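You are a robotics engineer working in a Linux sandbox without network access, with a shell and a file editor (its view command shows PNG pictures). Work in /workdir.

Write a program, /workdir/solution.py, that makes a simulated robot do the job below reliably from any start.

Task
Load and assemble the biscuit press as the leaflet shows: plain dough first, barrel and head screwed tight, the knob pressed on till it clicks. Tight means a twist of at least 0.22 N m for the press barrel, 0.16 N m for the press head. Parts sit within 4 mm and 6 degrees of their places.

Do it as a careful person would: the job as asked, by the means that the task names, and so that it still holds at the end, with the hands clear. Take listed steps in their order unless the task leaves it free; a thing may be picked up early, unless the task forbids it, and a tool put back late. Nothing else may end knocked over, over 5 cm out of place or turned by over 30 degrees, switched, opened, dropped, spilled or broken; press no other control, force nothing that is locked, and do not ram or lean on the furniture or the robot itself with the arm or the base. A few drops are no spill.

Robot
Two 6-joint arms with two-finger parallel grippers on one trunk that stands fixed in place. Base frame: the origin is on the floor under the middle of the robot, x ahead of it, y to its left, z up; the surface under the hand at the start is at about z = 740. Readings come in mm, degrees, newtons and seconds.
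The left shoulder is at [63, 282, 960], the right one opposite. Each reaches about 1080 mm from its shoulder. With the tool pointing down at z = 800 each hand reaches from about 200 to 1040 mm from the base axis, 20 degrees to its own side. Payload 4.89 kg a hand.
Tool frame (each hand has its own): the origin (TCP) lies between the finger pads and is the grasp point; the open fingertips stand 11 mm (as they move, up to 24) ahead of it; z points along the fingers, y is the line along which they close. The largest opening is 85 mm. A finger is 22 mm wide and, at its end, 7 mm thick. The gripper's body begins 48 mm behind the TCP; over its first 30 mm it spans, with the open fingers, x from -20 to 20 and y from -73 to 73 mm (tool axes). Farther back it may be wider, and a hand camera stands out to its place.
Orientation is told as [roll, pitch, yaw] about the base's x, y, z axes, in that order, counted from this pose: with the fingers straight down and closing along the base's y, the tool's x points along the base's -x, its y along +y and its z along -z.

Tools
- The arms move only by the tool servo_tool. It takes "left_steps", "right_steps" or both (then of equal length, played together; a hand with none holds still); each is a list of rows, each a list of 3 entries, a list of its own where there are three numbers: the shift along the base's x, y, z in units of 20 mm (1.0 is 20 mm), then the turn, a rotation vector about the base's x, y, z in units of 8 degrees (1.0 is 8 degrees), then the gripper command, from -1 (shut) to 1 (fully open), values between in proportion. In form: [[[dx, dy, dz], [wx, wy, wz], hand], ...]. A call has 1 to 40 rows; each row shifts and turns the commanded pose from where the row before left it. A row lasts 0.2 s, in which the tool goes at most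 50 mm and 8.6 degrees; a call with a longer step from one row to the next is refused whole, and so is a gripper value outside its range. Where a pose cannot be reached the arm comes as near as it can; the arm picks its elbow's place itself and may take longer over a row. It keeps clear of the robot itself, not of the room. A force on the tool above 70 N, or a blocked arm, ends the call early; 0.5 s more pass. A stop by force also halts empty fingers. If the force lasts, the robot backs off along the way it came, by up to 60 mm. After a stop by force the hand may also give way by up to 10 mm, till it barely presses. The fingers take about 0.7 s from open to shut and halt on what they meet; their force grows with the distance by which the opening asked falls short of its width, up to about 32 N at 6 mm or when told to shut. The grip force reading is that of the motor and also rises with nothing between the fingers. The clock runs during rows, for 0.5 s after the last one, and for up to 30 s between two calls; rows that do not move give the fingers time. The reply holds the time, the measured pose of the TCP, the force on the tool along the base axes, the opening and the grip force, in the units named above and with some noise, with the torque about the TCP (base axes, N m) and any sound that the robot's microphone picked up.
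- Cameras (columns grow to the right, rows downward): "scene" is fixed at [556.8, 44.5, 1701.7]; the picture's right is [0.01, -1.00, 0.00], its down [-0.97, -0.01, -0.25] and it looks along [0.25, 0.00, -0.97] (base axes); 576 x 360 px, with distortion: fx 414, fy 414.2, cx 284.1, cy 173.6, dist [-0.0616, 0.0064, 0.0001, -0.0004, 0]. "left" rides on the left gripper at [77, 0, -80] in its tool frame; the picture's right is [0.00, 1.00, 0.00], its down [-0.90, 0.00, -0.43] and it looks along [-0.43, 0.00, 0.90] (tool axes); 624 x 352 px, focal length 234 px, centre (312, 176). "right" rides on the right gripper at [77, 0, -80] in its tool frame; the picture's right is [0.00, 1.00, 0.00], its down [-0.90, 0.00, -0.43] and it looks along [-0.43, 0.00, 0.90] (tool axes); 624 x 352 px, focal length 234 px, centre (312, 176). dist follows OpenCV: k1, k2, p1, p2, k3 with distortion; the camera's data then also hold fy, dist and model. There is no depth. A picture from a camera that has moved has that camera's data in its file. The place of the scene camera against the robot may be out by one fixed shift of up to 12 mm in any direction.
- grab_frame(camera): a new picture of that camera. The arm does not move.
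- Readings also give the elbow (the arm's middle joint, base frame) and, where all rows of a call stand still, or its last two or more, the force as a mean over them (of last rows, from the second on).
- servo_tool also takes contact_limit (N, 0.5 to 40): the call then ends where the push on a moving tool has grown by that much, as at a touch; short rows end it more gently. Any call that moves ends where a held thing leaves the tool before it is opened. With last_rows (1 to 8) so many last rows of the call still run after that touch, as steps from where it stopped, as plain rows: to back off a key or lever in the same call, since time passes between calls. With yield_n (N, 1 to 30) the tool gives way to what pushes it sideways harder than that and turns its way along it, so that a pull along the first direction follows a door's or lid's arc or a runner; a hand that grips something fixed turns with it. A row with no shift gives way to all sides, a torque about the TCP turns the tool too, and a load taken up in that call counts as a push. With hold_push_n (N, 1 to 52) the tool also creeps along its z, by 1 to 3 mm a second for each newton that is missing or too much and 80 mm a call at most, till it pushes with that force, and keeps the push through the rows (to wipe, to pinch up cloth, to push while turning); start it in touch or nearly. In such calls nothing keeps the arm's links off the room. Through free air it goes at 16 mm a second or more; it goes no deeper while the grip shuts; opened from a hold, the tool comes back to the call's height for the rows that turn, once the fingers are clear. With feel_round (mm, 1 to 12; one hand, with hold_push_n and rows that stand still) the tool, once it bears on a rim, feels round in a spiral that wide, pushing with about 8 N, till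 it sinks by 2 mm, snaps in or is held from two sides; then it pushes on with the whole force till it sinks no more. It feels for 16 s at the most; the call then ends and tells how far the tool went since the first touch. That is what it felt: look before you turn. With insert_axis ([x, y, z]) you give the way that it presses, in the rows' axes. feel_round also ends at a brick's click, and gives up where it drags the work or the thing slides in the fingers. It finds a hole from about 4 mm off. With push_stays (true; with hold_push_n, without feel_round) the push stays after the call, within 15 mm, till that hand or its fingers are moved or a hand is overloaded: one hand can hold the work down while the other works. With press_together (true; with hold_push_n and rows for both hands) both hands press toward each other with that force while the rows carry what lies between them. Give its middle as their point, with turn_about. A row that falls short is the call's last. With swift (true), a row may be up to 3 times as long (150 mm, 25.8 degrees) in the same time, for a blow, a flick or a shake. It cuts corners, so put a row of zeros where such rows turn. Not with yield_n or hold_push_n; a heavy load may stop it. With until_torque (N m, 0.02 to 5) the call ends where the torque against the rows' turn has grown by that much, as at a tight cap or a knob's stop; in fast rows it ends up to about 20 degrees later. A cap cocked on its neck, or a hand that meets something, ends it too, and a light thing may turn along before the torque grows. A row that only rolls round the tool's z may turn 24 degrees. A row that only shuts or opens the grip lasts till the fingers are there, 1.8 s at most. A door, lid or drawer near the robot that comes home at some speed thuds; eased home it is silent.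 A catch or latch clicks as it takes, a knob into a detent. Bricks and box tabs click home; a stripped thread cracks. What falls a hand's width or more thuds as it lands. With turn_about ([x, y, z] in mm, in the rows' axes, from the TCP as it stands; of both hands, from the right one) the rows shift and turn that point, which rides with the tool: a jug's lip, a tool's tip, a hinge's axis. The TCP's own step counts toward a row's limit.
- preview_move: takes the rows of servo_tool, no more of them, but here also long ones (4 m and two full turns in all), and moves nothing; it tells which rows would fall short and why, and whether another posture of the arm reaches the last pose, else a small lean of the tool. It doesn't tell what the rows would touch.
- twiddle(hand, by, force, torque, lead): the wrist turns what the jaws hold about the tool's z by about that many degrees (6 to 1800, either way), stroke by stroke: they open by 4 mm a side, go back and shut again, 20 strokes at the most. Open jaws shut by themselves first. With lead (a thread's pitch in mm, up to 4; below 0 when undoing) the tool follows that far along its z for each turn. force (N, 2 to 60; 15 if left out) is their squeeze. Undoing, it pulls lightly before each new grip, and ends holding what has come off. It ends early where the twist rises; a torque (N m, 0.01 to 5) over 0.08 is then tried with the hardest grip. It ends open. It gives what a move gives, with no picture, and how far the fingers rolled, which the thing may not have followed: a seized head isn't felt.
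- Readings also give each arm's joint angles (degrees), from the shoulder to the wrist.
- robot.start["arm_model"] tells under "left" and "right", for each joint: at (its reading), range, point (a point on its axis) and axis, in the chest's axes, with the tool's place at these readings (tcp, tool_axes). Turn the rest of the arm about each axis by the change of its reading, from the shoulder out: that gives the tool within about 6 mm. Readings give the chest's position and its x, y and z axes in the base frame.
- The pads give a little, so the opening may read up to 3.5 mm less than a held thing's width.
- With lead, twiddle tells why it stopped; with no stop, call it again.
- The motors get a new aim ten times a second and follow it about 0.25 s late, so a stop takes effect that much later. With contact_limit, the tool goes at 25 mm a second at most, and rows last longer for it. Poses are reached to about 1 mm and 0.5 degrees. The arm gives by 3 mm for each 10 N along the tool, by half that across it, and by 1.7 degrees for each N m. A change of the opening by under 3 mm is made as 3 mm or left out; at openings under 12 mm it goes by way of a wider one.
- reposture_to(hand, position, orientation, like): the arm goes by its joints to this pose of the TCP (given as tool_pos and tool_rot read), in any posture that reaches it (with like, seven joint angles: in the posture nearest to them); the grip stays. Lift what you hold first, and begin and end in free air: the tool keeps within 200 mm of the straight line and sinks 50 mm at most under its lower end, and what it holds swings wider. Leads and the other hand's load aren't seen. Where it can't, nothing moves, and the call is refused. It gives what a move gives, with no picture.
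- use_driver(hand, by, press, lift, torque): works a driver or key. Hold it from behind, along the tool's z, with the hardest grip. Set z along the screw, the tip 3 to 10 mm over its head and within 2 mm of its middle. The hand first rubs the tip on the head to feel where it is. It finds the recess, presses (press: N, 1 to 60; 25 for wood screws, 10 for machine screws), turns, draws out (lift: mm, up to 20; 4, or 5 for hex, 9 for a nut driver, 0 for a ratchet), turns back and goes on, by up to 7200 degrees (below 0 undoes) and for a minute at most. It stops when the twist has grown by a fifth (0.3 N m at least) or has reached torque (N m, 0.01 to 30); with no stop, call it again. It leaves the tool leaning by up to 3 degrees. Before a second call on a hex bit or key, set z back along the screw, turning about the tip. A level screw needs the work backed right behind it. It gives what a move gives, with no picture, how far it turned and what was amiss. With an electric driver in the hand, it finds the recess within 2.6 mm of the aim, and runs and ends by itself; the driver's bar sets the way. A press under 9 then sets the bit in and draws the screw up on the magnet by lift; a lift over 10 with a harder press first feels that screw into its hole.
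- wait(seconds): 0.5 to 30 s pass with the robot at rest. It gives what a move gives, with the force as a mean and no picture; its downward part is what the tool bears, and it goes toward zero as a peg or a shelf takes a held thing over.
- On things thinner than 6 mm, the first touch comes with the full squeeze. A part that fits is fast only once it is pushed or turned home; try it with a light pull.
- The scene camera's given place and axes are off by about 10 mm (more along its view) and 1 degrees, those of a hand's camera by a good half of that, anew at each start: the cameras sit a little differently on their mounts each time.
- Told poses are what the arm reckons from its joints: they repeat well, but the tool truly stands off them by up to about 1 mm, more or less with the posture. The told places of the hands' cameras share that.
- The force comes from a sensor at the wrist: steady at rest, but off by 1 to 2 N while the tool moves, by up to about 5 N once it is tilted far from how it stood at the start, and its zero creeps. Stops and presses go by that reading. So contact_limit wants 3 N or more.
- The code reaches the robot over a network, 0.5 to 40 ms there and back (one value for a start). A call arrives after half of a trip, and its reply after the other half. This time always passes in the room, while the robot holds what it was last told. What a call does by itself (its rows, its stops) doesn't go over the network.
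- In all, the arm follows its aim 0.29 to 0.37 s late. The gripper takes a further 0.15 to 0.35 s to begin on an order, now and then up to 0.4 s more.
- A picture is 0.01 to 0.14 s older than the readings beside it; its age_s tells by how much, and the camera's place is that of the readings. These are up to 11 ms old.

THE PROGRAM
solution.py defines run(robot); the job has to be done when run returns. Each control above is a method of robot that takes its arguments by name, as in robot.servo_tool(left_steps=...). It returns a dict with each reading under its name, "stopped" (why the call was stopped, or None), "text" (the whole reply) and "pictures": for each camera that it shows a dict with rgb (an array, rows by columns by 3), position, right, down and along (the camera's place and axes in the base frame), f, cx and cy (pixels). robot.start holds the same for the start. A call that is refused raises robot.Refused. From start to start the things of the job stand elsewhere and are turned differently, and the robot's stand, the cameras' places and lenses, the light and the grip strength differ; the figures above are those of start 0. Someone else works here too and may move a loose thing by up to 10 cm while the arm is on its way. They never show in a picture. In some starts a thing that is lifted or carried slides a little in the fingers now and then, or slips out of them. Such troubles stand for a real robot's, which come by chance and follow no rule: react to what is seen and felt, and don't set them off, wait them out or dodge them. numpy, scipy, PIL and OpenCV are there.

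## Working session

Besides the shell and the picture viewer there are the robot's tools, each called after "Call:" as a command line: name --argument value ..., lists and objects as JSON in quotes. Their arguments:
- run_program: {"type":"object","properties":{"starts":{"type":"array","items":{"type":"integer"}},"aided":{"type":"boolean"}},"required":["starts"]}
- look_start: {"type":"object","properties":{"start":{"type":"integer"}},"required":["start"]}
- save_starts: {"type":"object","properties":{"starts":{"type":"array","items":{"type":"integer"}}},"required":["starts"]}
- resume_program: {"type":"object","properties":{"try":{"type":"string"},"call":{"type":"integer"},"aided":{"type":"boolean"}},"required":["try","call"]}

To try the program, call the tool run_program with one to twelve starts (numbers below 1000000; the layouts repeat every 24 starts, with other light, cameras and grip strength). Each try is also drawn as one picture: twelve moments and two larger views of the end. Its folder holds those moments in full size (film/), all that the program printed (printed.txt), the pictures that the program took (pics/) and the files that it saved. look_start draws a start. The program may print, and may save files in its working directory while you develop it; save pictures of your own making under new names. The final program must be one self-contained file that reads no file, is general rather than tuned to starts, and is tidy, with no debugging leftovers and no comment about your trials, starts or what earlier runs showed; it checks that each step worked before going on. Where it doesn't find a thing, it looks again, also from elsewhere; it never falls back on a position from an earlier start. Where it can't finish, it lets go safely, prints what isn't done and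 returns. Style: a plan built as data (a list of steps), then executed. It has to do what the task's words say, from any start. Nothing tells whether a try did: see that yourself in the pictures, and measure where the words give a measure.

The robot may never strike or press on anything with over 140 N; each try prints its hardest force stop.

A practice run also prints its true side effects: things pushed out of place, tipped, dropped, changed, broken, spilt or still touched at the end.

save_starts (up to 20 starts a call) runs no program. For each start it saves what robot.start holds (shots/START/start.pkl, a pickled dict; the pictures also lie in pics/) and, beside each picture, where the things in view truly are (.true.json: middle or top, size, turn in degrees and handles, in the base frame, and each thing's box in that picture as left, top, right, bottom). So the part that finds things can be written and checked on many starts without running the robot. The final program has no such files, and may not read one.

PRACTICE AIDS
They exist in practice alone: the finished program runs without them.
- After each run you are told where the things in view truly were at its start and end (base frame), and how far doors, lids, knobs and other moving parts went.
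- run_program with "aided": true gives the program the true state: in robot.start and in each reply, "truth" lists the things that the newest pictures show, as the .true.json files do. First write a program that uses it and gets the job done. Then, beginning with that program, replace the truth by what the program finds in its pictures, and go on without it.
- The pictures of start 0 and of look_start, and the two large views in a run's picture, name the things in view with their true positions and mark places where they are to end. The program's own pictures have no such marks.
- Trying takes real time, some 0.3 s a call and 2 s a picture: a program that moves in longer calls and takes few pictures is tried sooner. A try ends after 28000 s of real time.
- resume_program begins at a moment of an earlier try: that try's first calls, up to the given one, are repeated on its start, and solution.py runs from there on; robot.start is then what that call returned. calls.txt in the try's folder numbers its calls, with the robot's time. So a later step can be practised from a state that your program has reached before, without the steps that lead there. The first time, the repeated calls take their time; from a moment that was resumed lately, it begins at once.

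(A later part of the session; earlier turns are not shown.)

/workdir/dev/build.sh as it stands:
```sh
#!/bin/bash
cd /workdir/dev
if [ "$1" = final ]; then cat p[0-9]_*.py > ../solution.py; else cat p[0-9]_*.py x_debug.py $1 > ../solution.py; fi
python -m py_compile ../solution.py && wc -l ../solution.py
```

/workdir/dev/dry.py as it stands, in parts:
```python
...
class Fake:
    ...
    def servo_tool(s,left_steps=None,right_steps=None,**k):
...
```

```bash
cd /workdir && cat dev/p2_shapes.py dev/p3_vision.py
```

```text
# ---------------------------------------------------------------------------------- the things

class Shape:
    """A solid of revolution about z, or with a stretch a block with rounded corners.

    The profile lists (radius, height) corners: along the underside outward, up, and back in.
    """
    CELL, MARGIN, FACETS = 0.25, 50.0, 48

    def __init__(self, colour, profile, stretch=(0.0, 0.0), pitch=3.0):
        self.colour, self.profile, self.stretch = colour, np.array(profile, float), np.array(stretch)
        self.radius, self.height = self.profile.max(0)
        self.extent = math.hypot(self.radius + norm(self.stretch), self.height / 2)
        self.build_field()
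        self.build_edges(pitch)
        self.build_skin()
        hull = cv2.convexHull(np.float32([*self.profile, (0, 0), (0, self.height)]))[:, 0]
        self.rest_tilts = [0.0] + [math.degrees(math.atan2(dz, dr)) for dr, dz in np.roll(hull, -1, 0) - hull
                                   if dz > 8] + [180.0]

    def build_field(self):
        size = ((self.profile.max(0) + 2 * self.MARGIN) / self.CELL).astype(int)
        solid = np.zeros(size[::-1], np.uint8)
        for half in (self.profile, self.profile * [-1, 1]):
            cv2.fillPoly(solid, [np.round((half + self.MARGIN) / self.CELL).astype(np.int32)], 1)
        away = lambda mask: cv2.distanceTransform(mask, cv2.DIST_L2, cv2.DIST_MASK_PRECISE)
        self.field = (away(1 - solid) - away(solid)) * self.CELL

    def build_edges(self, pitch):
        """Samples every edge of a mesh, with its direction and the normals of its two faces."""
        def circle(offset):
            angle = (np.arange(self.FACETS) + offset) * 2 * np.pi / self.FACETS
            return np.stack([np.cos(angle), np.sin(angle)], -1)

        def spin(section, ring, stretch):
            flat = section[:, None, :1] * ring + np.sign(ring) * stretch
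            return np.concatenate([flat, np.broadcast_to(section[:, None, 1:], flat.shape[:2] + (1,))], -1)

        self.rings = spin(self.profile, circle(0.5), self.stretch)
        faces = spin(unit(np.roll(self.profile, -1, 0) - self.profile)[:, ::-1] * [1, -1], circle(1), 0)
        start = np.concatenate([self.rings, self.rings]).reshape(-1, 3)
        span = np.concatenate([np.roll(self.rings, -1, 1), np.roll(self.rings, -1, 0)]).reshape(-1, 3) - start
        sides = np.stack([np.concatenate([faces, faces]),
                          np.concatenate([np.roll(faces, 1, 0), np.roll(faces, 1, 1)])], -2).reshape(-1, 2, 3)
        radius = self.profile[:, 0]
        real = np.repeat(np.r_[radius > 0, np.abs(faces[:, 0, 2]) < 0.99] & np.r_[radius >= 0, radius > 0], self.FACETS)
        count = np.ceil(norm(span) / pitch).astype(int) * real
        edge = np.repeat(np.arange(len(count)), count)
        share = np.concatenate([(np.arange(n) + 0.5) / n for n in count if n])
        self.points = start[edge] + share[:, None] * span[edge]
        self.spans, self.sides = span[edge] / count[edge, None], sides[edge]
        convex = (np.cross(self.sides[:, 1], self.sides[:, 0]) * self.spans).sum(-1) < 0
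        self.crease = convex & ((self.sides[:, 0] * self.sides[:, 1]).sum(-1) < 0.6)

    def build_skin(self, count=120):
        """A few points spread evenly over the surface."""
        following = np.roll(self.profile, -1, 0)
        girth = self.profile[:, 0] + following[:, 0] + self.stretch.sum()
        area = np.r_[0, np.cumsum(norm(following - self.profile) * girth)]
        share = np.linspace(0, area[-1], count + 2)[1:-1]
        radius, z = (np.interp(share, area, np.r_[values, values[0]]) for values in self.profile.T)
        ring = np.stack([np.cos(2.4 * np.arange(count)), np.sin(2.4 * np.arange(count))], -1)
        self.hull = self.rings[:, ::3].reshape(-1, 3)
        self.skin = np.c_[ring * radius[:, None] + np.clip(1.3 * ring, -1, 1) * self.stretch, z]

    def distance(self, points):
        """Signed distance of points in the shape's own frame."""
        flat = np.abs(points[..., :2]) - self.stretch if self.stretch.any() else points[..., :2]
        radius = norm(np.maximum(flat, 0)) if self.stretch.any() else norm(flat)
        cells = (np.stack([points[..., 2], radius], -1) + self.MARGIN) / self.CELL + 0.5
        inside = np.clip(cells, 0, np.array(self.field.shape) - 1)
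        return self.field[inside[..., 0].astype(int), inside[..., 1].astype(int)] + norm(cells - inside) * self.CELL


DOUGH = [(0, 0), (19, 0), (20.3, 1.5), (20.3, 33.5), (19, 35), (0, 35)]
SHAPES = {
    "foot": Shape("copper", [(28, 0), (46, 0), (46, 3), (33.3, 14), (32.2, 17), (32.2, 27), (26.3, 27),
                             (25, 24.5), (25, 16), (18.7, 15.5), (18.7, 14.9)]),
    "disc": Shape("steel", [(0, 0), (24.6, 0), (24.6, 2), (0, 2)]),
    "barrel": Shape("steel", [(22, 0), (24.4, 0), (24.4, 100), (22, 100)]),
    "plain": Shape("yellow", DOUGH),
    "cocoa": Shape("brown", DOUGH),
    "piston": Shape("white", [(0, 0), (21, 0), (21, 10), (11, 10), (11, 26), (7, 26), (5.6, 23), (5.6, 12), (0, 12)]),
    "head": Shape("copper", [(25, 0), (29.8, 0), (29.8, 13.5), (28.4, 16), (11, 16), (11, 26), (6.6, 26),
                             (5.6, 24), (5.6, 10), (25, 10)]),
    "rod": Shape("steel", [(0, 0), (3, 0), (5, 3), (5, 107.5), (3.5, 110), (0, 110)]),
    "knob": Shape("black", [(0, 0), (11.5, 0), (11.5, 3), (17.5, 9.5), (17.5, 18.5), (15.3, 21.7), (3, 25), (0, 25)]),
    "holder": Shape("tan", [(0, 0), (1, 0), (1, 30), (0, 30)], stretch=(64, 24)),
    "board": Shape("green", [(0, 0), (1, 0), (1, 12), (0, 12)], stretch=(162.8, 296.7), pitch=8),
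}
TABLE_TOP = 740.0
BOARD_TOP = TABLE_TOP + SHAPES["board"].height


@dataclass(eq=False)
class Thing:
    name: str
    pos: np.ndarray  # the middle of its underside
    rot: np.ndarray = field(default_factory=lambda: np.eye(3))

    @property
    def shape(self):
        return SHAPES[self.name]

    @property
    def axis(self):
        return self.rot[:, 2]

    @property
    def middle(self):
        return self.pos + self.axis * self.shape.height / 2

    @property
    def tilt(self):
        return angle_between(self.axis, UP)

    def copy(self):
        return Thing(self.name, self.pos.copy(), self.rot.copy())

    def placed(self, points):
        return points @ self.rot.T + self.pos

    def carried(self, pos, rot):
        """The thing as it stands when the frame that it is given in has this pose."""
        return Thing(self.name, rot @ self.pos + pos, rot @ self.rot)

    def seen_from(self, pos, rot):
        return Thing(self.name, (self.pos - pos) @ rot, rot.T @ self.rot)

    def distance(self, points):
        return self.shape.distance((points - self.pos) @ self.rot)

    def nudge(self, shift, spin=(0, 0, 0)):
        middle = self.middle + shift
        self.rot = turn(spin) @ self.rot
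        self.pos = middle - self.axis * self.shape.height / 2

    def flip(self):
        self.nudge(STILL, 180 * self.rot[:, 0])

    def hides(self, points, eye, margin):
        """Which points it hides from the eye."""
        ray = unit(eye - points)
        along = ((self.middle - points) * ray).sum(-1)
        room = self.shape.extent ** 2 - ((self.middle - points) ** 2).sum(-1) + along ** 2
        half = np.sqrt(np.maximum(room, 0))
        top = self.placed(self.shape.rings)[..., 2].max()
        first, last = np.maximum(along - half, 1.5), np.minimum(along + half, (top - points[:, 2]) / np.maximum(ray[:, 2], 0.01))
        near = np.flatnonzero((room > 0) & (last > first))
        depth = np.linspace(first[near], last[near], 48).T
        hidden = np.zeros(len(points), bool)
        hidden[near] = self.distance(points[near, None] + depth[..., None] * ray[near, None]).min(-1, initial=9) < margin
        return hidden


# -------------------------------------------------------------------------------------- seeing

class Picture:
    """One picture of a hand's camera, which follows later corrections of that camera's place."""

    def __init__(self, data, hand):
        self.hand, self.rgb = hand, data["rgb"]
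        self.focal, self.centre = data["f"], np.array([data["cx"], data["cy"]]) - 0.5
        self.told_axes = np.array([data["right"], data["down"], data["along"]], float)
        self.tool_pos, self.tool_rot = hand.pos.copy(), self.told_axes.T @ hand.lens_axes
        self.told_eye = self.tool_pos + self.tool_rot @ LENS_PLACE
        red, green, blue = np.moveaxis(cv2.GaussianBlur(self.rgb.astype(np.float32), (0, 0), 0.6), -1, 0)
        self.tones = np.dstack([(red + green + blue) / 3, red - green, 0.7 * (blue - green)])
        self.open = np.ones(self.rgb.shape[:2], np.uint8)  # not covered by the hand's own fingers
        for low, high in hand_blocks(hand.opening)[:8]:
            corners = np.array([[x, y, z] for x in (low[0], high[0]) for y in (low[1], high[1])
                                for z in (max(low[2], -62), high[2])])
            hull = cv2.convexHull(self.project(corners @ self.tool_rot.T + self.tool_pos).astype(np.int32))
            cv2.fillConvexPoly(self.open, hull, 0)
        self.open = cv2.erode(self.open, np.ones((5, 5), np.uint8), borderValue=0)
        self.odds = {}

    @property
    def eye(self):
        return self.told_eye + self.hand.lens_fix[:3] @ self.told_axes

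    @property
    def axes(self):
        return self.told_axes @ turn(self.hand.lens_fix[3:] @ self.told_axes).T

    def project(self, points):
        local = (points - self.eye) @ self.axes.T
        return self.centre + self.focal * local[..., :2] / np.maximum(local[..., 2:], 1.0)

    def silhouette(self, thing, grow=0):
        mask = np.zeros(self.open.shape, np.uint8)
        rings = np.round(8 * self.project(thing.placed(thing.shape.rings))).astype(np.int32)
        for band in np.concatenate([rings, np.roll(rings, 1, 0)], 1):
            cv2.fillConvexPoly(mask, cv2.convexHull(band), 1, shift=3)
        brush = np.ones((2 * abs(grow) + 1,) * 2, np.uint8)
        return (cv2.dilate if grow > 0 else cv2.erode)(mask, brush) > 0

    def on_plane(self, pixels, z):
        ray = np.concatenate([(pixels - self.centre) / self.focal, np.ones(pixels.shape[:-1] + (1,))], -1) @ self.axes
        return self.eye + ray * (z - self.eye[2]) / np.minimum(ray[..., 2:], -0.05)

    @staticmethod
    def sample(image, pixels):
        flat = pixels.reshape(len(pixels), -1, 2).astype(np.float32)
        return cv2.remap(image, flat, None, cv2.INTER_LINEAR).reshape(pixels.shape[:-1] + image.shape[2:])

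    def edges(self, thing, others, reach):
        """Finds the thing's visible edges in the picture, at most reach pixels from where they are due."""
        shape, eye, axes = thing.shape, self.eye, self.axes
        facing = (shape.sides * ((eye - thing.pos) @ thing.rot - shape.points)[:, None]).sum(-1) > 0
        shown = (facing[:, 0] != facing[:, 1]) | (facing[:, 0] & shape.crease)
        points, spans = thing.placed(shape.points[shown]), shape.spans[shown] @ thing.rot.T
        keep = self.sample(self.open, self.project(points)) > 0
        for other in [thing] + [o for o in others if o.name != thing.name]:
            keep[keep] = ~other.hides(points[keep], eye, -0.6 if other is thing else 0.5)
        if keep.sum() < 6:
            return None
        points, spans = points[keep], spans[keep]
        pixels, local = self.project(points), (points - eye) @ axes.T
        slope = (axes[:2] - (local[:, :2] / local[:, 2:])[..., None] * axes[2]) * (self.focal / local[:, 2, None, None])
        run = (slope @ spans[..., None])[..., 0]
        along = unit(run)
        across = along[:, ::-1] * [1, -1]
        steps = np.arange(-reach - 1, reach + 1.01, 0.5)
        grid = (pixels[:, None, None] + steps[:, None, None] * across[:, None, None]
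                + np.array([-1.0, 0.0, 1.0])[:, None] * along[:, None, None])
        tones = self.sample(self.tones, grid)
        change = norm((tones[:, 2:] - tones[:, :-2]).mean(2))
        skew = norm(tones[:, 2:-2, 2] - tones[:, 2:-2, 0]) / 2
        middle = change[:, 1:-1]
        clear = np.maximum(middle ** 2 - 2.5 * skew ** 2, 0) / (middle ** 2 + 5.0 ** 2)
        clear *= (middle >= change[:, :-2]) & (middle >= change[:, 2:])
        best, rows = (np.sqrt(middle * clear) * np.exp(-0.9 * (steps[2:-2] / reach) ** 2)).argmax(1), np.arange(len(points))
        before, top, after = (change[rows, best + k] for k in range(3))
        offset = steps[best + 2] + np.clip(0.25 * (after - before) / np.maximum(2 * top - before - after, 1e-3), -0.5, 0.5)
        strength = clear[rows, best]
        return Edges(points, (across[:, None] @ slope)[:, 0], offset, norm(run), strength)


@dataclass
class Edges:
    points: np.ndarray  # on the thing
    pull: np.ndarray  # pixels across the edge for each millimetre that a point moves
    offset: np.ndarray  # pixels from where the edge is due to where it was found
    length: np.ndarray
    strength: np.ndarray

    def jacobian(self, pivot):
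        return np.hstack([self.pull, np.radians(np.cross(self.points - pivot, self.pull))])

    @property
    def support(self):
        """How many pixels of edge are where they are due."""
        return (self.length * self.strength * np.exp(-0.5 * (self.offset / 0.8) ** 2)).sum()


def adjust(things, pictures, others, rule, reaches=(5, 3, 2, 1.5), hands=()):
    """Fits the things' poses, and the given hands' cameras, to the edges in the pictures.

    rule(thing) gives what else is known of a pose: rows and right-hand sides, in standard deviations.
    """
    slots = {id(item): slice(6 * k, 6 * k + 6) for k, item in enumerate([*things, *hands])}
    size = 6 * len(slots)

    def spread(rows, item):
        wide = np.zeros((len(rows), size))
        wide[:, slots[id(item)]] = rows
        return wide

    lenses = {hand: hand.lens_fix for hand in hands}
    for reach in reaches:
        rows, offsets, weights = [np.zeros((0, size))], [[]], [[]]
        for picture in pictures:
            for thing in things:
                edges = picture.edges(thing, others, reach)
                if edges is None:
                    continue
                rows.append(spread(edges.jacobian(thing.middle), thing))
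                if picture.hand in hands:
                    frame = np.kron(np.eye(2), picture.told_axes.T)
                    rows[-1] -= spread(edges.jacobian(picture.eye) @ frame, picture.hand)
                offsets.append(edges.offset)
                weights.append(edges.strength * np.minimum(edges.length, 5) / 2)
        rows, offsets, weights = np.vstack(rows), np.concatenate(offsets), np.concatenate(weights)
        known = [(spread(a, thing), b) for thing in things for a, b in [rule(thing)]]
        known += [(spread(hand.lens_trust, hand), hand.lens_trust @ (lenses[hand] - hand.lens_fix)) for hand in hands]
        a, b = np.vstack([a for a, _ in known]), np.concatenate([b for _, b in known])
        step = np.zeros(size)
        for scale in np.geomspace(reach, max(0.35, reach / 5), 5):
            weighted = rows.T * weights / (1 + ((offsets - rows @ step) / scale) ** 2) ** 2
            doubt = np.linalg.inv(weighted @ rows + a.T @ a + 0.01 * np.eye(size))
            step = doubt @ (weighted @ offsets + a.T @ b)
        for thing in things:
            thing.nudge(*step[slots[id(thing)]].reshape(2, 3))
        for hand in hands:
            hand.lens_fix = hand.lens_fix + step[slots[id(hand)]]
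    for hand in hands:  # neighbouring edge points err alike, so trust the result less than it claims
        hand.lens_trust = np.linalg.cholesky(np.linalg.inv(doubt[slots[id(hand)], slots[id(hand)]])).T / 3


def standing_at(z):
    """The rule for a thing that stands upright at a known height."""
    return lambda thing: (np.eye(6)[2:5] * 30, 30 * np.r_[z - thing.pos[2], swing(thing.axis, UP)[:2]])


def only_shifted(thing):
    """The rule for a thing that can only have moved sideways."""
    return np.eye(6)[2:] * 30, np.zeros(4)
```

```bash
cd /workdir && cat dev/p4_finding.py; cat dev/ed.py dev/pics.py
```

```text
# ------------------------------------------------------------------------------------- finding

# The shades of each colour: mean, then spread, of log brightness, redness and yellowness.
COLOURS = {
    "marble": [(-0.15, 0.0, 0.0, 0.35, 0.015, 0.015)],
    "green": [(-0.75, -0.15, 0.10, 0.45, 0.025, 0.02)],
    "copper": [(-1.3, 0.32, 0.17, 0.45, 0.10, 0.04), (-0.7, 0.23, 0.16, 0.3, 0.045, 0.022),
               (-0.2, 0.15, 0.14, 0.3, 0.05, 0.025)],
    "yellow": [(0.0, 0.025, 0.10, 0.25, 0.015, 0.02), (-0.55, 0.04, 0.14, 0.35, 0.02, 0.025)],
    "brown": [(-1.4, 0.18, 0.07, 0.45, 0.06, 0.025), (-2.3, 0.10, 0.04, 0.3, 0.05, 0.025)],
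    "white": [(0.1, -0.01, 0.0, 0.2, 0.012, 0.012), (-0.6, -0.01, 0.015, 0.35, 0.02, 0.02)],
    "steel": [(-0.1, -0.01, 0.0, 0.35, 0.015, 0.015), (-0.8, -0.05, 0.04, 0.5, 0.05, 0.03),
              (-1.8, -0.15, 0.11, 0.45, 0.06, 0.04)],
    "black": [(-1.65, 0.0, 0.0, 0.5, 0.025, 0.025)],
    "tan": [(-0.5, 0.10, 0.125, 0.33, 0.022, 0.02)],
}
SEARCH_ORDER = ["foot", "holder", "head", "plain", "cocoa", "knob", "barrel", "disc", "rod", "piston"]
IN_HOLDER = {"disc": (30.0, 40.0), "rod": (40.0, 6.0)}  # distance from its middle, height of the underside
TWO_ENDED = ("disc", "barrel", "plain", "cocoa")  # both ends look alike
TOP_GUESS = heading(-55) + 3 * UP  # until more is known, the end that points this way is taken for the top
GOOD_MATCH = 0.3
WORK_AREA = (195.0, 460.0)  # half its depth and width, around the board's middle
LEAFLET_FOOT, WALL = 168.0, 570.0  # ahead of and to the left of the board's middle


def find_board(pictures):
    """The board, roughly, from its green; None unless the pictures show all of it."""
    cell, origin = 4.0, np.array([200.0, -1000.0])
    seen = np.zeros((500, 300), np.uint8)
    ground = np.stack([*np.meshgrid(np.arange(300), np.arange(500)), np.zeros(seen.shape)], -1) * cell
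    for picture in pictures:
        red, green, blue = np.moveaxis(cv2.GaussianBlur(picture.rgb.astype(np.float32), (0, 0), 1.0), -1, 0)
        mask = ((green > 1.25 * red + 4) & (green > 1.08 * blue + 2)).astype(np.uint8)
        seen |= picture.sample(mask, picture.project(ground + at_height(origin, BOARD_TOP)))
    count, labels, stats, _ = cv2.connectedComponentsWithStats(cv2.morphologyEx(seen, cv2.MORPH_OPEN, np.ones((3, 3))))
    if count < 2:
        return None
    patch = np.argwhere(labels == 1 + stats[1:, cv2.CC_STAT_AREA].argmax())[:, ::-1] * cell + origin
    centre, size, angle = cv2.minAreaRect(patch.astype(np.float32))
    if norm(np.sort(size) - 2 * SHAPES["board"].stretch) > 60:
        return None
    return Thing("board", at_height(centre, TABLE_TOP), turn(((angle + 45) % 90 - 45) * UP))


def peaks(score, count, apart):
    score, found = score.copy(), []
    for _ in range(count):
        found.append(np.unravel_index(score.argmax(), score.shape))
        cv2.circle(score, (int(found[-1][1]), int(found[-1][0])), int(apart), -1e9, -1)
    return found


class Scene:
    """What is known of the things on the table, and how to find them in pictures."""

    def __init__(self, board):
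        self.board = board
        self.things = {}
        self.tops = dict.fromkeys(TWO_ENDED, TOP_GUESS)
        self.white = {}  # each camera's colour of the table top

    def floor(self, points, margin=-0.5):
        local = (points - self.board.pos) @ self.board.rot
        return np.where((np.abs(local[..., :2]) < self.board.shape.stretch + margin).all(-1), BOARD_TOP, TABLE_TOP)

    def gap(self, points, ignore, most):
        """Distance to the nearest thing, to the leaflet that leans behind the board or to the wall."""
        x, y, z = np.moveaxis((points - self.board.pos) @ self.board.rot, -1, 0)
        gap = np.minimum(np.minimum(0.8 * (LEAFLET_FOOT - x) + 0.6 * z, WALL - y), most)
        for thing in self.others(*ignore):
            (x0, y0, z0), reach = (thing.middle - self.board.pos) @ self.board.rot, thing.shape.extent + most
            near = (z < z0 + reach) & (np.abs(y - y0) < reach) & (np.abs(x - x0) < reach)
            gap[near] = np.minimum(gap[near], thing.distance(points[near]))
        return gap

    def others(self, *names):
        return [thing for name, thing in self.things.items() if name not in names]

    def calibrate(self, pictures, hands):
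        """Corrects the cameras' places by the board's edges and takes their white from the table top."""
        adjust([self.board], pictures, [], standing_at(TABLE_TOP), (14, 10, 7, 5, 3, 2), hands)
        strip = self.board.placed(np.array([[x, y * side, 0.0] for x in range(-140, 141, 10)
                                            for y in range(315, 376, 10) for side in (-1, 1)]))
        for hand in hands:
            views = [(picture, picture.project(strip)) for picture in pictures if picture.hand is hand]
            shades = [picture.sample(picture.rgb, pixels)[picture.sample(picture.open, pixels) > 0] for picture, pixels in views]
            self.white[hand.side] = np.median(np.vstack(shades), 0).astype(np.float32)

    def odds(self, picture, colour):
        """For each pixel, the log odds that it shows this colour and not the bare board or table."""
        if not picture.odds:
            rgb = cv2.GaussianBlur(picture.rgb.astype(np.float32), (0, 0), 0.8) / self.white[picture.hand.side]
            total = rgb.sum(-1) + 0.15
            looks = np.dstack([np.log(total / 3.15), -np.diff(rgb) / total[..., None]])
            chance = {name: sum((1 + (((looks - shade[:3]) / shade[3:]) ** 2).sum(-1) / 6) ** -4.5 / shade[3:].prod()
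                                for shade in np.float32(shades)) / len(shades) for name, shades in COLOURS.items()}
            bare = (chance["green"] * picture.silhouette(self.board, 3)
                    + chance["marble"] * ~picture.silhouette(self.board, -3)
                    + 0.1 * (sum(chance.values()) - chance["steel"]) + 5)
            chance["steel"] += chance["white"] + 0.3 * chance["black"] + 0.4 * bare  # it mirrors what is around it
            picture.odds = {name: np.log(np.minimum(value / bare, 10) + 0.1) * picture.open for name, value in chance.items()}
        return picture.odds[colour]

    def tinted(self, picture, points, hues):
        """Whether the points have a hue in this range, from red at 0 to yellow at 90, however dark they are."""
        rgb = picture.sample(picture.rgb, picture.project(points)).mean(0) / self.white[picture.hand.side]
        tint = -np.diff(rgb) / rgb.sum()
        return norm(tint) > 0.04 and hues[0] < azimuth(tint) < hues[1]

    def unexplained(self, picture, name):
        """The odds for a thing's colour, but nothing where another known thing is seen."""
        odds = self.odds(picture, SHAPES[name].colour).copy()
        for other in self.others(name, *["holder"] * (name in IN_HOLDER)):
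            odds[picture.silhouette(other, 1)] = 0
        return odds

    def seat_in_holder(self, thing):
        """The height at which the holder would carry the thing, if it is over the holder."""
        holder = self.things.get("holder")
        if thing.name in IN_HOLDER and holder and thing.tilt < 20 and holder.distance(at_height(thing.pos, holder.middle[2])) < 0:
            return holder.pos[2] + IN_HOLDER[thing.name][1]
        return None

    def resting(self, thing):
        """The rule for a thing that rests on what is below it."""
        seat = self.seat_in_holder(thing)
        if seat is not None:
            rows, sides = standing_at(seat)(thing)
            weight = np.array([1, 0.03, 0.03] if thing.name == "rod" else [1, 1, 1])
            return rows * weight[:, None], sides * weight
        points = thing.placed(thing.shape.rings).reshape(-1, 3)
        floor = self.floor(points)
        rest = min(thing.shape.rest_tilts, key=lambda tilt: abs(tilt - thing.tilt))
        settled = floor.min() == floor.max() or abs(rest - thing.tilt) < 7
        if settled and rest in (0, 180):
            level = swing(thing.axis, UP * np.sign(thing.axis[2]))[:2]
            return np.eye(6)[2:5] * 30, 30 * np.r_[floor.max() + thing.shape.height / 2 - thing.middle[2], level]
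        lowest = (points[:, 2] - floor).argmin()
        rows = [np.r_[UP, np.radians(np.cross(points[lowest] - thing.middle, UP))], np.r_[0, 0, 0, unit(np.cross(UP, thing.axis))]]
        weight = np.array([5.0, 2.0 * settled])
        return rows * weight[:, None], weight * [floor[lowest] - points[lowest, 2], rest - thing.tilt]

    def odds_on(self, thing, pictures):
        """The odds of the thing's colour at the points of it that are in view; zero where another covers it."""
        views = [(picture, picture.project(thing.placed(thing.shape.skin))) for picture in pictures]
        return np.concatenate([[]] + [picture.sample(self.unexplained(picture, thing.name), pixels)[picture.sample(picture.open, pixels) > 0]
                                      for picture, pixels in views])

    def gone(self, thing, pictures):
        """Whether the pictures clearly show something else where the thing should be."""
        odds = self.odds_on(thing, [picture for picture in pictures if norm(picture.eye - thing.middle) < 300])
        return np.count_nonzero(odds) > 70 and np.count_nonzero(odds > 0) < 0.12 * np.count_nonzero(odds)

    def match(self, thing, pictures):
        """How well the pictures bear out a pose, by edges and by colour: about 1 at best."""
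        found = [edges for picture in pictures for edges in [picture.edges(thing, [self.board, *self.others()], 2)] if edges]
        outline = sum(edges.support for edges in found) / (sum(edges.length.sum() for edges in found) + 20)
        odds = self.odds_on(thing, pictures)
        shown = np.count_nonzero(odds)
        return outline * (1 + 0.35 * odds.sum() / (shown + 20)) * min(1, 3 * shown / (len(odds) + 1))

    def fit(self, thing, pictures, reaches=(5, 3, 2, 1.5)):
        adjust([thing], pictures, [self.board, *self.others()], self.resting, reaches)
        if thing.axis @ self.tops.get(thing.name, STILL) < 0:
            thing.flip()
        return self.match(thing, pictures)

    def ground(self, cell):
        """A grid over the part of the table where things may be."""
        x, y = np.meshgrid(*[np.arange(-half, half, cell) for half in WORK_AREA])
        return self.board.placed(np.stack([x, y, 0 * x], -1))

    def spots(self, name):
        """A grid of the places where a thing can stand wholly on the board."""
        spots = self.ground(12.0).reshape(-1, 3) + (BOARD_TOP - TABLE_TOP) * UP
        return spots[self.floor(spots, margin=-SHAPES[name].radius - 10) == BOARD_TOP]

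    def room(self, name, spots):
        """The gap that a thing at these spots would leave to each of the others."""
        column = spots + np.multiply.outer((2, 20, 40), UP)[:, None]
        return {other.name: other.distance(column).min(0) - SHAPES[name].radius for other in self.others(name)}

    def by_colour(self, name, pictures):
        """Likely poses: resting poses around the spots of the thing's colour, tuned to cover it."""
        shape, random = SHAPES[name], np.random.default_rng(0)
        odds = [self.unexplained(picture, name) for picture in pictures]
        colour_at = lambda points: sum(p.sample(image, p.project(points)) for p, image in zip(pictures, odds))
        ground = self.ground(3.0)
        ground[..., 2] = self.floor(ground) + min(shape.radius, shape.height / 2)
        score = cv2.GaussianBlur(np.maximum(colour_at(ground), 0), (0, 0), shape.extent / 8)
        tilts = [0] if name == "holder" else [27, *shape.rest_tilts[:-1 if name in TWO_ENDED else None]]
        found = []
        for spot in peaks(score, 3, shape.extent / 2.5):
            for tilt in tilts:
                tries = np.c_[np.tile(ground[spot][:2], (12, 1)), np.arange(12) * 30]
                for spread in (1, 0.6, 0.3, 0.15):
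                    tries = np.repeat(tries, 10, 0)
                    tries += spread * random.normal(size=tries.shape) * [shape.extent / 3, shape.extent / 3, 25]
                    rots = turn(tries[:, 2:] * UP) @ turn([0, tilt, 0])
                    points = (shape.skin - UP * shape.height / 2) @ rots.transpose(0, 2, 1) + (tries * [1, 1, 0])[:, None]
                    height = (self.floor(points) - points[..., 2]).max(1)
                    merit = colour_at(points + height[:, None, None] * UP).mean(1)
                    best = np.argsort(-merit)[:12]
                    tries = tries[best]
                middle, rot = at_height(tries[0], height[best[0]]), rots[best[0]]
                found.append((merit[best[0]], Thing(name, middle - rot[:, 2] * shape.height / 2, rot)))
        found.sort(key=lambda pair: -pair[0])
        return [thing for _, thing in found[:5]]

    def by_rims(self, name, pictures, cell=1.5):
        """Likely upright poses, from round edges of the right size at the right heights."""
        profile, ground, found = SHAPES[name].profile, self.ground(cell), []
        rims = profile[(profile[:, 1] > np.roll(profile[:, 1], 1)) & (profile[:, 0] > np.roll(profile[:, 0], -1))]
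        offsets = np.mgrid[-33:34, -33:34][::-1].astype(np.float32) * cell
        distance = np.hypot(*offsets) + 1e-3
        for floor in (BOARD_TOP, TABLE_TOP):
            score = 0
            for radius, height in rims:
                tensor = 0
                for picture in pictures:
                    pixels = picture.project(ground + (floor - TABLE_TOP + height) * UP)
                    flat = picture.sample(picture.tones, pixels)
                    dx, dy = cv2.Sobel(flat, -1, 1, 0), cv2.Sobel(flat, -1, 0, 1)
                    weight = picture.sample(picture.open, pixels) / ((dx ** 2 + dy ** 2).sum(-1) + 40.0 ** 2)
                    tensor = tensor + np.stack([(dx ** 2 - dy ** 2).sum(-1), (2 * dx * dy).sum(-1)]) * weight
                ring = np.exp(-((distance - radius) / cell) ** 2)
                kernels = np.stack([offsets[0] ** 2 - offsets[1] ** 2, 2 * offsets[0] * offsets[1]]) * ring / distance ** 2
                score = score + sum(cv2.filter2D(part, -1, kernel) for part, kernel in zip(tensor, kernels)) / ring.sum()
            found += [Thing(name, at_height(ground[spot], floor)) for spot in peaks(score, 3, 15)]
        return found

    def in_holder(self, name, pictures):
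        if name not in IN_HOLDER or "holder" not in self.things:
            return []
        along, height = IN_HOLDER[name]
        return [Thing(name, self.things["holder"].placed(np.array([side * along, 0, height]))) for side in (-1, 1)]

    def search(self, name, pictures):
        """Looks for a thing that is not among the known ones, and adds it if it is found."""
        solid, random = self.others(*["holder"] * (name in IN_HOLDER)), np.random.default_rng(0)
        best, best_match = None, 0.0

        def consider(thing):
            nonlocal best, best_match
            match = self.fit(thing, pictures)
            if (match > best_match and (np.abs((thing.middle - self.board.pos) @ self.board.rot)[:2] < WORK_AREA).all()
                    and all(other.distance(thing.placed(thing.shape.skin)).min() > -3 for other in solid)):
                best, best_match = thing, match

        for source in (self.in_holder, self.by_colour, self.by_rims):
            for thing in source(name, pictures):
                consider(thing)
            for _ in range(10):  # a fit can catch on a wrong edge nearby
                if 0.12 < best_match < 0.8:
                    thing = best.copy()
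                    thing.nudge(random.normal(size=3) * [3.5, 3.5, 0], random.normal() * 7 * UP)
                    consider(thing)
            if best_match > GOOD_MATCH + 0.2:
                break
        if best_match > GOOD_MATCH:
            self.things[name] = best
"""usage: from ed import sub; sub(file, old, new)"""
def sub(f,old,new):
    s=open('/workdir/dev/'+f).read()
    assert s.count(old)==1,(f,s.count(old),old[:60])
    open('/workdir/dev/'+f,'w').write(s.replace(old,new))
"""pics.py RUN k[:name] ... -> v.png with the believed edges drawn (name: crop around that thing)"""
from lib import *
import pickle
def load_run(run):
    return pickle.load(open(glob.glob(f'/workdir/runs/{run}*/pics.pkl')[0],'rb'))
def revive(e):
    h=types.SimpleNamespace(side=e['side'],pos=e['pos'],opening=e['opening'],lens_axes=e['lens_axes'],lens_fix=e['fix'])
    p=Picture(dict(rgb=cv2.imdecode(e['rgb'],1),f=e['f'],cx=e['cx'],cy=e['cy'],right=e['axes'][0],down=e['axes'][1],along=e['axes'][2]),h)
    sc=Scene(Thing('board',*e['board'])); sc.white=e['white']; sc.things={k:Thing(k,*v) for k,v in e['things'].items()}
    held=e['hold'] and Thing(*e['hold']).carried(p.tool_pos,p.tool_rot)
    return p,sc,held
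if __name__=='__main__':
    ims=[]; args=sys.argv[1:]
    for a in args:
        if '_' in a: P=load_run(a); continue
        k,*n=a.split(':'); p,sc,held=revive(P[int(k)]); T=sc.others()+([held] if held else [])
        if n:
            t=[t for t in T if t.name==n[0]][0]; im=crop(p,draw(p,T,T,2),t,int(n[1]) if len(n)>1 else 78,2); im=cv2.resize(im,(312,312))
        else: im=cv2.resize(draw(p,T,T,2),(624,352),interpolation=cv2.INTER_AREA)
        im=np.ascontiguousarray(im); cv2.putText(im,k,(4,14),0,0.5,(255,255,0)); ims.append(im)
    sheet(ims,4 if n else 2)
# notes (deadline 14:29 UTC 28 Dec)
Leaflet: 1 foot,2 disc,3 barrel(screw),4 plain,5 cocoa,6 piston(boss up),7 head(screw),8 rod,9 knob.
dev/base.py = exploration lib (cat it + run() into solution.py); dev/mont.py montage -> v.png. shots/0..23 saved starts.
board top z=752, table 740. fingertip offset tip(w) in base.py verified. foot loose (2.5N), may be moved freely (no side effect).
foot: 92 dia,27 high, collar dia 64 z+16..27, seat z+16. disc on pedestal (z792-794), grip edges w=45, release w/ tips on rim -> drops in.
barrel 49x100 symmetric; thread starts with bottom at 778, seats at 770, pitch 2.5 (~3.05 turns). running torque .03; foot slips at T=0.0113*(push+3).
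pads slip at ~26N axial (grip reading 44). twiddle slow (11 s/120deg). hold_push leaves commanded pose deeper.
layout oddities: knob on side/upside down off board (4,9,12,20,22), piston tilted on edge(16,19), cocoa lying/tilted(16,20); barrel lying in 10 of 24.
rim-pressing tighten FAILS. Two-hand works (run 012): L holds barrel from top yaw -80, lifts 50; R = rv([75,0,0])@down(-90), grips collar (contact 13 ahead of TCP at collar top-2); torque up to .9 no strip; 2deg=.25Nm.
rows that ONLY roll may be 24deg. 
```

```bash
cd /workdir && cat dev/x_t1.py; ls runs | tail -30; cat dev/dry.py
```

```text
def run(robot):
    side='left' if robot.start['left_gripper_width']<80 else 'right'
    h=Hand(robot,side) if side in robot.start['pictures'] and 'arm_model' in robot.start else None
    A=[56]; R=[robot.start]
    def p(rows):
        r=robot.servo_tool(**{side+'_steps':[[(np.array(d)/20).tolist(),(np.array(w)/8).tolist(),A[0]/42.5-1] for d,w in rows]}); R[0]=r
        return f"{r[side+'_gripper_width']}/{r[side+'_grasp_force']}"+'!'*bool(r['stopped'])
    Z=[0,0,0]
    def g(w): A[0]=w; return p([(Z,Z)])
    def tr():
        t=robot.grab_frame(camera=side)['truth']; t=t.get('things',t) if isinstance(t,dict) else t
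        o=[o for o in t if 'plain' in o['name']][0]; return np.round(np.array(o['centre'])-R[0][side+'_tool_pos'],1).tolist(),o['tilt']
    home=np.array(robot.start[side+'_tool_pos'])
    for w in (35.6,36.3,37,37.7):
        g(48); g(w+5.4); out=[g(w+2.4),g(w),tr()]
        out+=[p([([0,0,12],Z)]*10),tr()]
        for k in range(3): p([([-25,0,0],[0,0,8])]*4); out+=[p([([25,0,0],[0,0,-8])]*4)]
        robot.wait(seconds=20); out+=[tr()]
        p([(Z,[0,8,0])]*6); robot.wait(seconds=10); out+=[p([(Z,[0,-8,0])]*6),tr()]
        d=home-R[0][side+'_tool_pos']; p([(d/12,Z)]*12)
        print(w,*out)
    g(50)
023_start118
023_start119
024_start0
025_start0
026_start0
026_start2
027_start0
028_start0
028_start1
028_start2
029_start2
030_start1
030_start2
030_start3
030_start4
031_start10
031_start2
031_start3
031_start7
032_start7
033_start7
034_start7
035_start7
036_start7
037_start7
038_start7
039_start7
040_start3
041_start7
042_start7
"""dry.py [-v] N ...: kinematic dry run of the planner. N<24 true layout; N>=24 layout N%24 with things shuffled."""
from lib import *
import pickle, traceback, os
from multiprocessing import Pool
cv2.setNumThreads(1)
import lib; G=vars(lib)
if not os.path.exists('layouts.pkl'):
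    L={}
    for s in range(96,120):
        d=load(s); st=d['start']
        for p in st['pictures'].values(): p['rgb']=np.zeros((4,4,3),np.uint8)
        L[s%24]=(st,d['truth'])
    pickle.dump(L,open('layouts.pkl','wb'))
LAY=pickle.load(open('layouts.pkl','rb'))
def drop(t,sc):
    pts=t.placed(t.shape.rings).reshape(-1,3); t.nudge(np.array([0,0,(sc.floor(pts)-pts[:,2]).max()]))
def world(n):
    st,T=LAY[n%24]; W=true_things(T); rng=np.random.default_rng(n); board=W.pop('board'); board.pos[2]=740; sc=Scene(board)
    W['holder'].pos[2]=752; W['holder'].rot=turn(T['beech holder']['yaw']*UP)
    for k,nm in NAMES.items():
        o=T[nm]
        if k!='board' and o['tilt']>3 and k!='barrel':
            t=Thing(k,STILL.copy(),turn((rng.uniform(0,360) if k=='knob' else -90)*UP)@turn([0,o['tilt'],0])); t.nudge(o['centre']-t.middle); drop(t,sc); W[k]=t
    if W['barrel'].tilt>45 and rng.random()<0.5: W['barrel'].flip()
    if n>=24:
        for k in rng.permutation(['foot','barrel','plain','cocoa','piston','head','knob','foot'])[:3]:
            for _ in range(50):
                t=W[k].copy(); t.nudge(heading(rng.uniform(0,360))*rng.uniform(30,100),rng.uniform(0,360)*UP)
                if k not in('foot','head') and n>=120 and rng.random()<0.4:
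                    t.nudge(STILL,swing(t.axis,turn(rng.uniform(0,360)*UP)@turn([0,rng.choice(t.shape.rest_tilts),0])@UP))
                drop(t,sc); pts=t.placed(t.shape.hull)
                if (sc.floor(pts)==752).all() and all(o.distance(np.r_[pts,t.placed(t.shape.skin)]).min()>5 for kk,o in W.items() if kk!=k): W[k]=t; break
    return st,board,W
class Fake:
    Refused=KeyboardInterrupt
    def __init__(s,st): s.start=st; s.calls=0; s.crew=None; s.worst=(99,''); s.slack=99; s.rows=0
    def servo_tool(s,left_steps=None,right_steps=None,**k):
        h=s.crew.hands[left_steps is None]; pos,rot=h.pos.copy(),h.rot.copy(); s.calls+=1; P=[]; R=[]
        for d,w,g in left_steps or right_steps:
            pos=pos+np.array(d)*20; rot=turn(np.array(w)*8)@rot; P.append(pos); R.append(rot); s.rows+=1
            assert norm(np.array(d))<=2.5 and (norm(np.array(w))<=8.6/8 or (norm(np.array(d))==0 and norm(np.cross(w,rot[:,2]))<0.02 and norm(np.array(w))<=3))
        s.slack=min(s.slack,h.kin.slack(np.array(P),np.array(R)).min())
        if s.slack<-8: raise RuntimeError(f'out of reach {h.side} {pos}')
        o=s.crew.other(h); gap=o.distance(hand_points(round(h.opening))@np.array(R).transpose(0,2,1)+np.array(P)[:,None]).min()
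        if gap<s.worst[0]: s.worst=(round(gap),s.step)
        w=(g+1)*42.5; sq=0
        tip=pos+rot[:,2]*(tip_length(40)-3)
        if w<h.opening+0.1:
            for t in [*s.crew.scene.others()]+([h.load] if h.hold else []) if s.crew.scene else []:
                ys=np.arange(-44,44,0.2); pts=(tip-np.array([0,3,6,9])[:,None,None]*rot[:,2]+np.array([0,3])[:,None,None,None]*rot[:,2]+ys[:,None]*rot[:,1]); ins=(t.distance(pts)<0).any((0,1))
                if ins.any() and w<np.ptp(ys[ins])<h.opening+2: 
                    sq=3
                    if not(t.name in PARTS and PARTS[t.name].soft): w=np.ptp(ys[ins])
        if g==-1 and getattr(s,'steady',None): w=s.steady
        if h.hold and w<h.hold.width: w,sq=(w if h.hold.soft else h.hold.width),3
        e=Rotation.from_matrix(rot@FINGERS_DOWN.T).as_euler('xyz',degrees=True); n=h.side+'_'
        return {n+'tool_pos':pos,n+'tool_rot':e,n+'contact_force':STILL,n+'torque':STILL,n+'gripper_width':w,n+'grasp_force':sq,'text':'heard: snap'}
ORIG={k:G[k] for k in('touch_top','screw_on','carry_out','steadying_pose','steadied')}; O={k:getattr(Crew,k) for k in('pick','set_down','__init__')}; feel0=Hand.feel; roll0=Hand.roll
def one(n):
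    st,board,W=world(n); rb=Fake(st); out=[]; t0=time.time(); ev=[]; S=dict(sunk=0,flipped=False)
    def init(c,r): O['__init__'](c,r); rb.crew=c
    Crew.__init__=init; Hand.look=lambda h:None; G['adjust']=lambda *a,**k:None
    Crew.find_the_board=lambda c:setattr(c,'scene',Scene(board)); Scene.calibrate=lambda sc,*a:sc.white.update(a=1)
    def search(sc,k,p):
        t=W[k].copy()
        if t.axis@sc.tops.get(k,STILL)<0: t.flip()
        if k=='barrel': S['flipped']=t.axis@W[k].axis<0
        sc.things[k]=t
    Scene.search=search; Scene.gone=lambda *a:False; Scene.match=lambda *a:1; Scene.fit=lambda *a:1; Scene.tinted=lambda *a:True
    Crew.sight_of_load=lambda c,h,p:h.hold.thing; G['sight_press']=lambda *a:None; G['twist']=lambda *a:0.4
    def pick(c,h): ev.append(f'{h.thing.name}:{h.hand.side[0]}{h.lean:.0f}'); O['pick'](c,h)
    def set_down(c,h,*a,**k):
        nm=h.hold.thing.name; O['set_down'](c,h,*a,**k); t=c.scene.things[nm].copy(); drop(t,c.scene)
        if nm=='barrel' and S['flipped']: t.flip()
        W[nm]=t; ev.append(f'>({t.middle[0]:.0f},{t.middle[1]:.0f},{t.tilt:.0f})')
    Crew.pick=pick; Crew.set_down=set_down
    def touch(c,h,nm,*a): ORIG['touch_top'](c,h,nm,*a); return 0
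    G['touch_top']=touch
    @contextmanager
    def steady(c,h,p,r,w):
        rb.steady=w; ev.append(f'[{h.side[0]} az{azimuth(r[:,2]):.0f}]')
        with ORIG['steadied'](c,h,p,r,w): rb.steady=None; yield
    G['steadied']=steady
    def feel(h,by,*a,**k):
        c=rb.crew
        if rb.step.startswith('screw') and h.hold and norm((h.load.pos-c.seat('foot'))[:2])<5 and not(h.hold.thing.name=='barrel' and S['flipped']):
            feel0(h,by+4*UP,*a,**k); S['sunk']=0; return 4
        if h.hold and by[2]<0:
            room=(h.load.placed(h.load.shape.hull)[:,2]-752).min(); by=by*min(1,max(room,0.01)/-by[2])
        return feel0(h,by,*a,**k)
    def roll(h,by,*a,**k):
        r=roll0(h,by,*a,**k)
        if k.get('until_torque'):
            d=min(-by/360*2.5,7.6-S['sunk']); h.pos[2]-=d; S['sunk']+=d
            if S['sunk']>7.55: return False
            h.pos[2]-=0
        return r
    Hand.check_hold=lambda h:None; Hand.feel=feel; Hand.roll=roll; G['GIVE']=0
    def carry(c,s): rb.step=s.words; return ORIG['carry_out'](c,s)
    G['carry_out']=carry
    G['print']=lambda x:None if x.startswith('done') or 'tightened' in x else out.append(x)
    try: run(rb)
    except Exception: out.append(traceback.format_exc()[-500:])
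    bad=[o for o in out if 'meets no thread' not in o]
    msgs=[o for o in dict.fromkeys(bad) if not o.startswith('NOT')]
    f=W['foot'].pos
    return f"{n} {'FAIL' if any(o.startswith(('NOT','Trace')) or 'Error' in o for o in out) else 'ok'} picks {sum(':' in e for e in ev)} foot {f[0]:.0f},{f[1]:.0f} {time.time()-t0:.0f}s slack {rb.slack:.0f} hands {rb.worst}", msgs, ' '.join(ev)
if __name__=='__main__':
    v='-v' in sys.argv; q='-q' in sys.argv; ns=[]
    for a in sys.argv[1:]:
        if a[0]!='-': ns+=list(range(*map(int,a.split(':')))) if ':' in a else [int(a)]
    for head,msgs,ev in Pool(2).imap(one,ns):
        if not q or msgs: sys.stdout.write(head+(' | '+' | '.join(msgs) if msgs else '')+('\n    '+ev if v else '')+'\n'); sys.stdout.flush()
```

```bash
cd /workdir && cat > dev/x_t2.py <<'EOF'
def run(robot):
    side='left' if robot.start['left_gripper_width']<80 else 'right'
    A=[56]; R=[robot.start]
    def p(rows):
        r=robot.servo_tool(**{side+'_steps':[[(np.array(d)/20).tolist(),(np.array(w)/8).tolist(),A[0]/42.5-1] for d,w in rows]}); R[0]=r
        return f"{r[side+'_gripper_width']}"+'!'*bool(r['stopped'])
    Z=[0,0,0]
    def g(w): A[0]=w; return p([(Z,Z)])
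    W=lambda:R[0][side+'_gripper_width']
    for k in range(12):
        g(52); out=[g(43.6+(k%3-1)*0.6)]
        for _ in range(12):
            if W()<36.9: break
            out+=[g(min(W()-2.4,A[0]-0.25))]
        print(*out,'| asked',round(A[0],1),'F',R[0][side+'_grasp_force'])
    g(50)
EOF
dev/build.sh x_t2.py
```

```text
1776 ../solution.py
```

Call:
resume_program --try "031_start3" --call 67

```text
start 3: the program ran to its end; ended at 189 s after 61 calls; force stops 0; side effects: none; picture: runs/043_start3/film.png
truly, at the start (base frame, mm): biscuit press foot middle [844.0, -47.0, 765.0], turned -91.0 degrees; star disc middle [887.0, 182.0, 793.0], turned -91.0 degrees; plain dough log middle [965.0, -69.0, 769.0], turned -92.0 degrees; cocoa dough log middle [726.0, 6.0, 769.0], turned -122.0 degrees; press piston middle [753.0, -92.0, 765.0], turned 93.0 degrees; press rod middle [886.0, 112.0, 813.0], turned -91.0 degrees; press barrel middle [805.0, 63.0, 802.0], turned -91.0 degrees; press head middle [974.0, 7.0, 765.0], turned -55.0 degrees; press knob middle [910.0, -285.0, 764.0], turned -25.0 degrees; door lever middle [539.0, 622.0, 1021.0], turned to -0.0 degrees (shut 0.0, open 40.0); beech holder middle [887.0, 152.0, 772.0], turned -91.0 degrees
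truly, at the end (base frame, mm): biscuit press foot middle [844.0, -47.0, 765.0], turned -91.0 degrees; star disc middle [887.0, 182.0, 793.0], turned -91.0 degrees; plain dough log middle [965.0, -69.0, 769.0], turned -92.0 degrees; cocoa dough log middle [726.0, 6.0, 769.0], turned -122.0 degrees; press piston middle [753.0, -92.0, 765.0], turned 93.0 degrees; press rod middle [886.0, 112.0, 813.0], turned -91.0 degrees; press barrel middle [805.0, 63.0, 802.0], turned -91.0 degrees; press head middle [974.0, 7.0, 765.0], turned -55.0 degrees; press knob middle [910.0, -285.0, 764.0], turned -25.0 degrees; green prep board middle [844.0, -7.0, 746.0], turned -91.0 degrees; beech holder middle [887.0, 152.0, 772.0], turned -91.0 degrees; door lever middle [539.0, 622.0, 1021.0], turned to -0.0 degrees (shut 0.0, open 40.0); door middle [250.0, 622.0, 999.0], turned to 0.0 degrees (shut 0.0, open 100.0); biscuit press leaflet middle [1170.0, -89.0, 873.0], turned -96.0 degrees
truly, parts that move: door lever turns from 0 (shut) to 40 (open) degrees: -0 at the start, -0 to -0 on the way, -0 at the end; door turns from 0 (shut) to 100 (open) degrees: 0 at the start, 0 to 0 on the way, 0 at the end
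43.2 40.0 37.5 35.2 | asked 35.1 F 1.9
44.0 40.8 38.5 35.5 | asked 36.1 F 1.7
44.5 41.5 38.5 36.0 | asked 36.1 F 1.1
42.8 39.5 37.2 34.8 | asked 34.8 F 1.7
43.5 40.5 38.0 35.2 | asked 35.6 F 2.0
44.5 41.2 38.5 36.0 | asked 36.1 F 1.5
42.8 39.5 37.2 34.8 | asked 34.8 F 2.3
43.5 40.5 38.0 35.2 | asked 35.6 F 1.5
44.0 41.2 38.5 36.0 | asked 36.1 F 1.5
42.8 39.5 37.2 34.8 | asked 34.8 F 2.2
43.5 40.5 38.0 35.2 | asked 35.6 F 1.6
44.0 41.2 38.5 35.5 | asked 36.1 F 1.6
```

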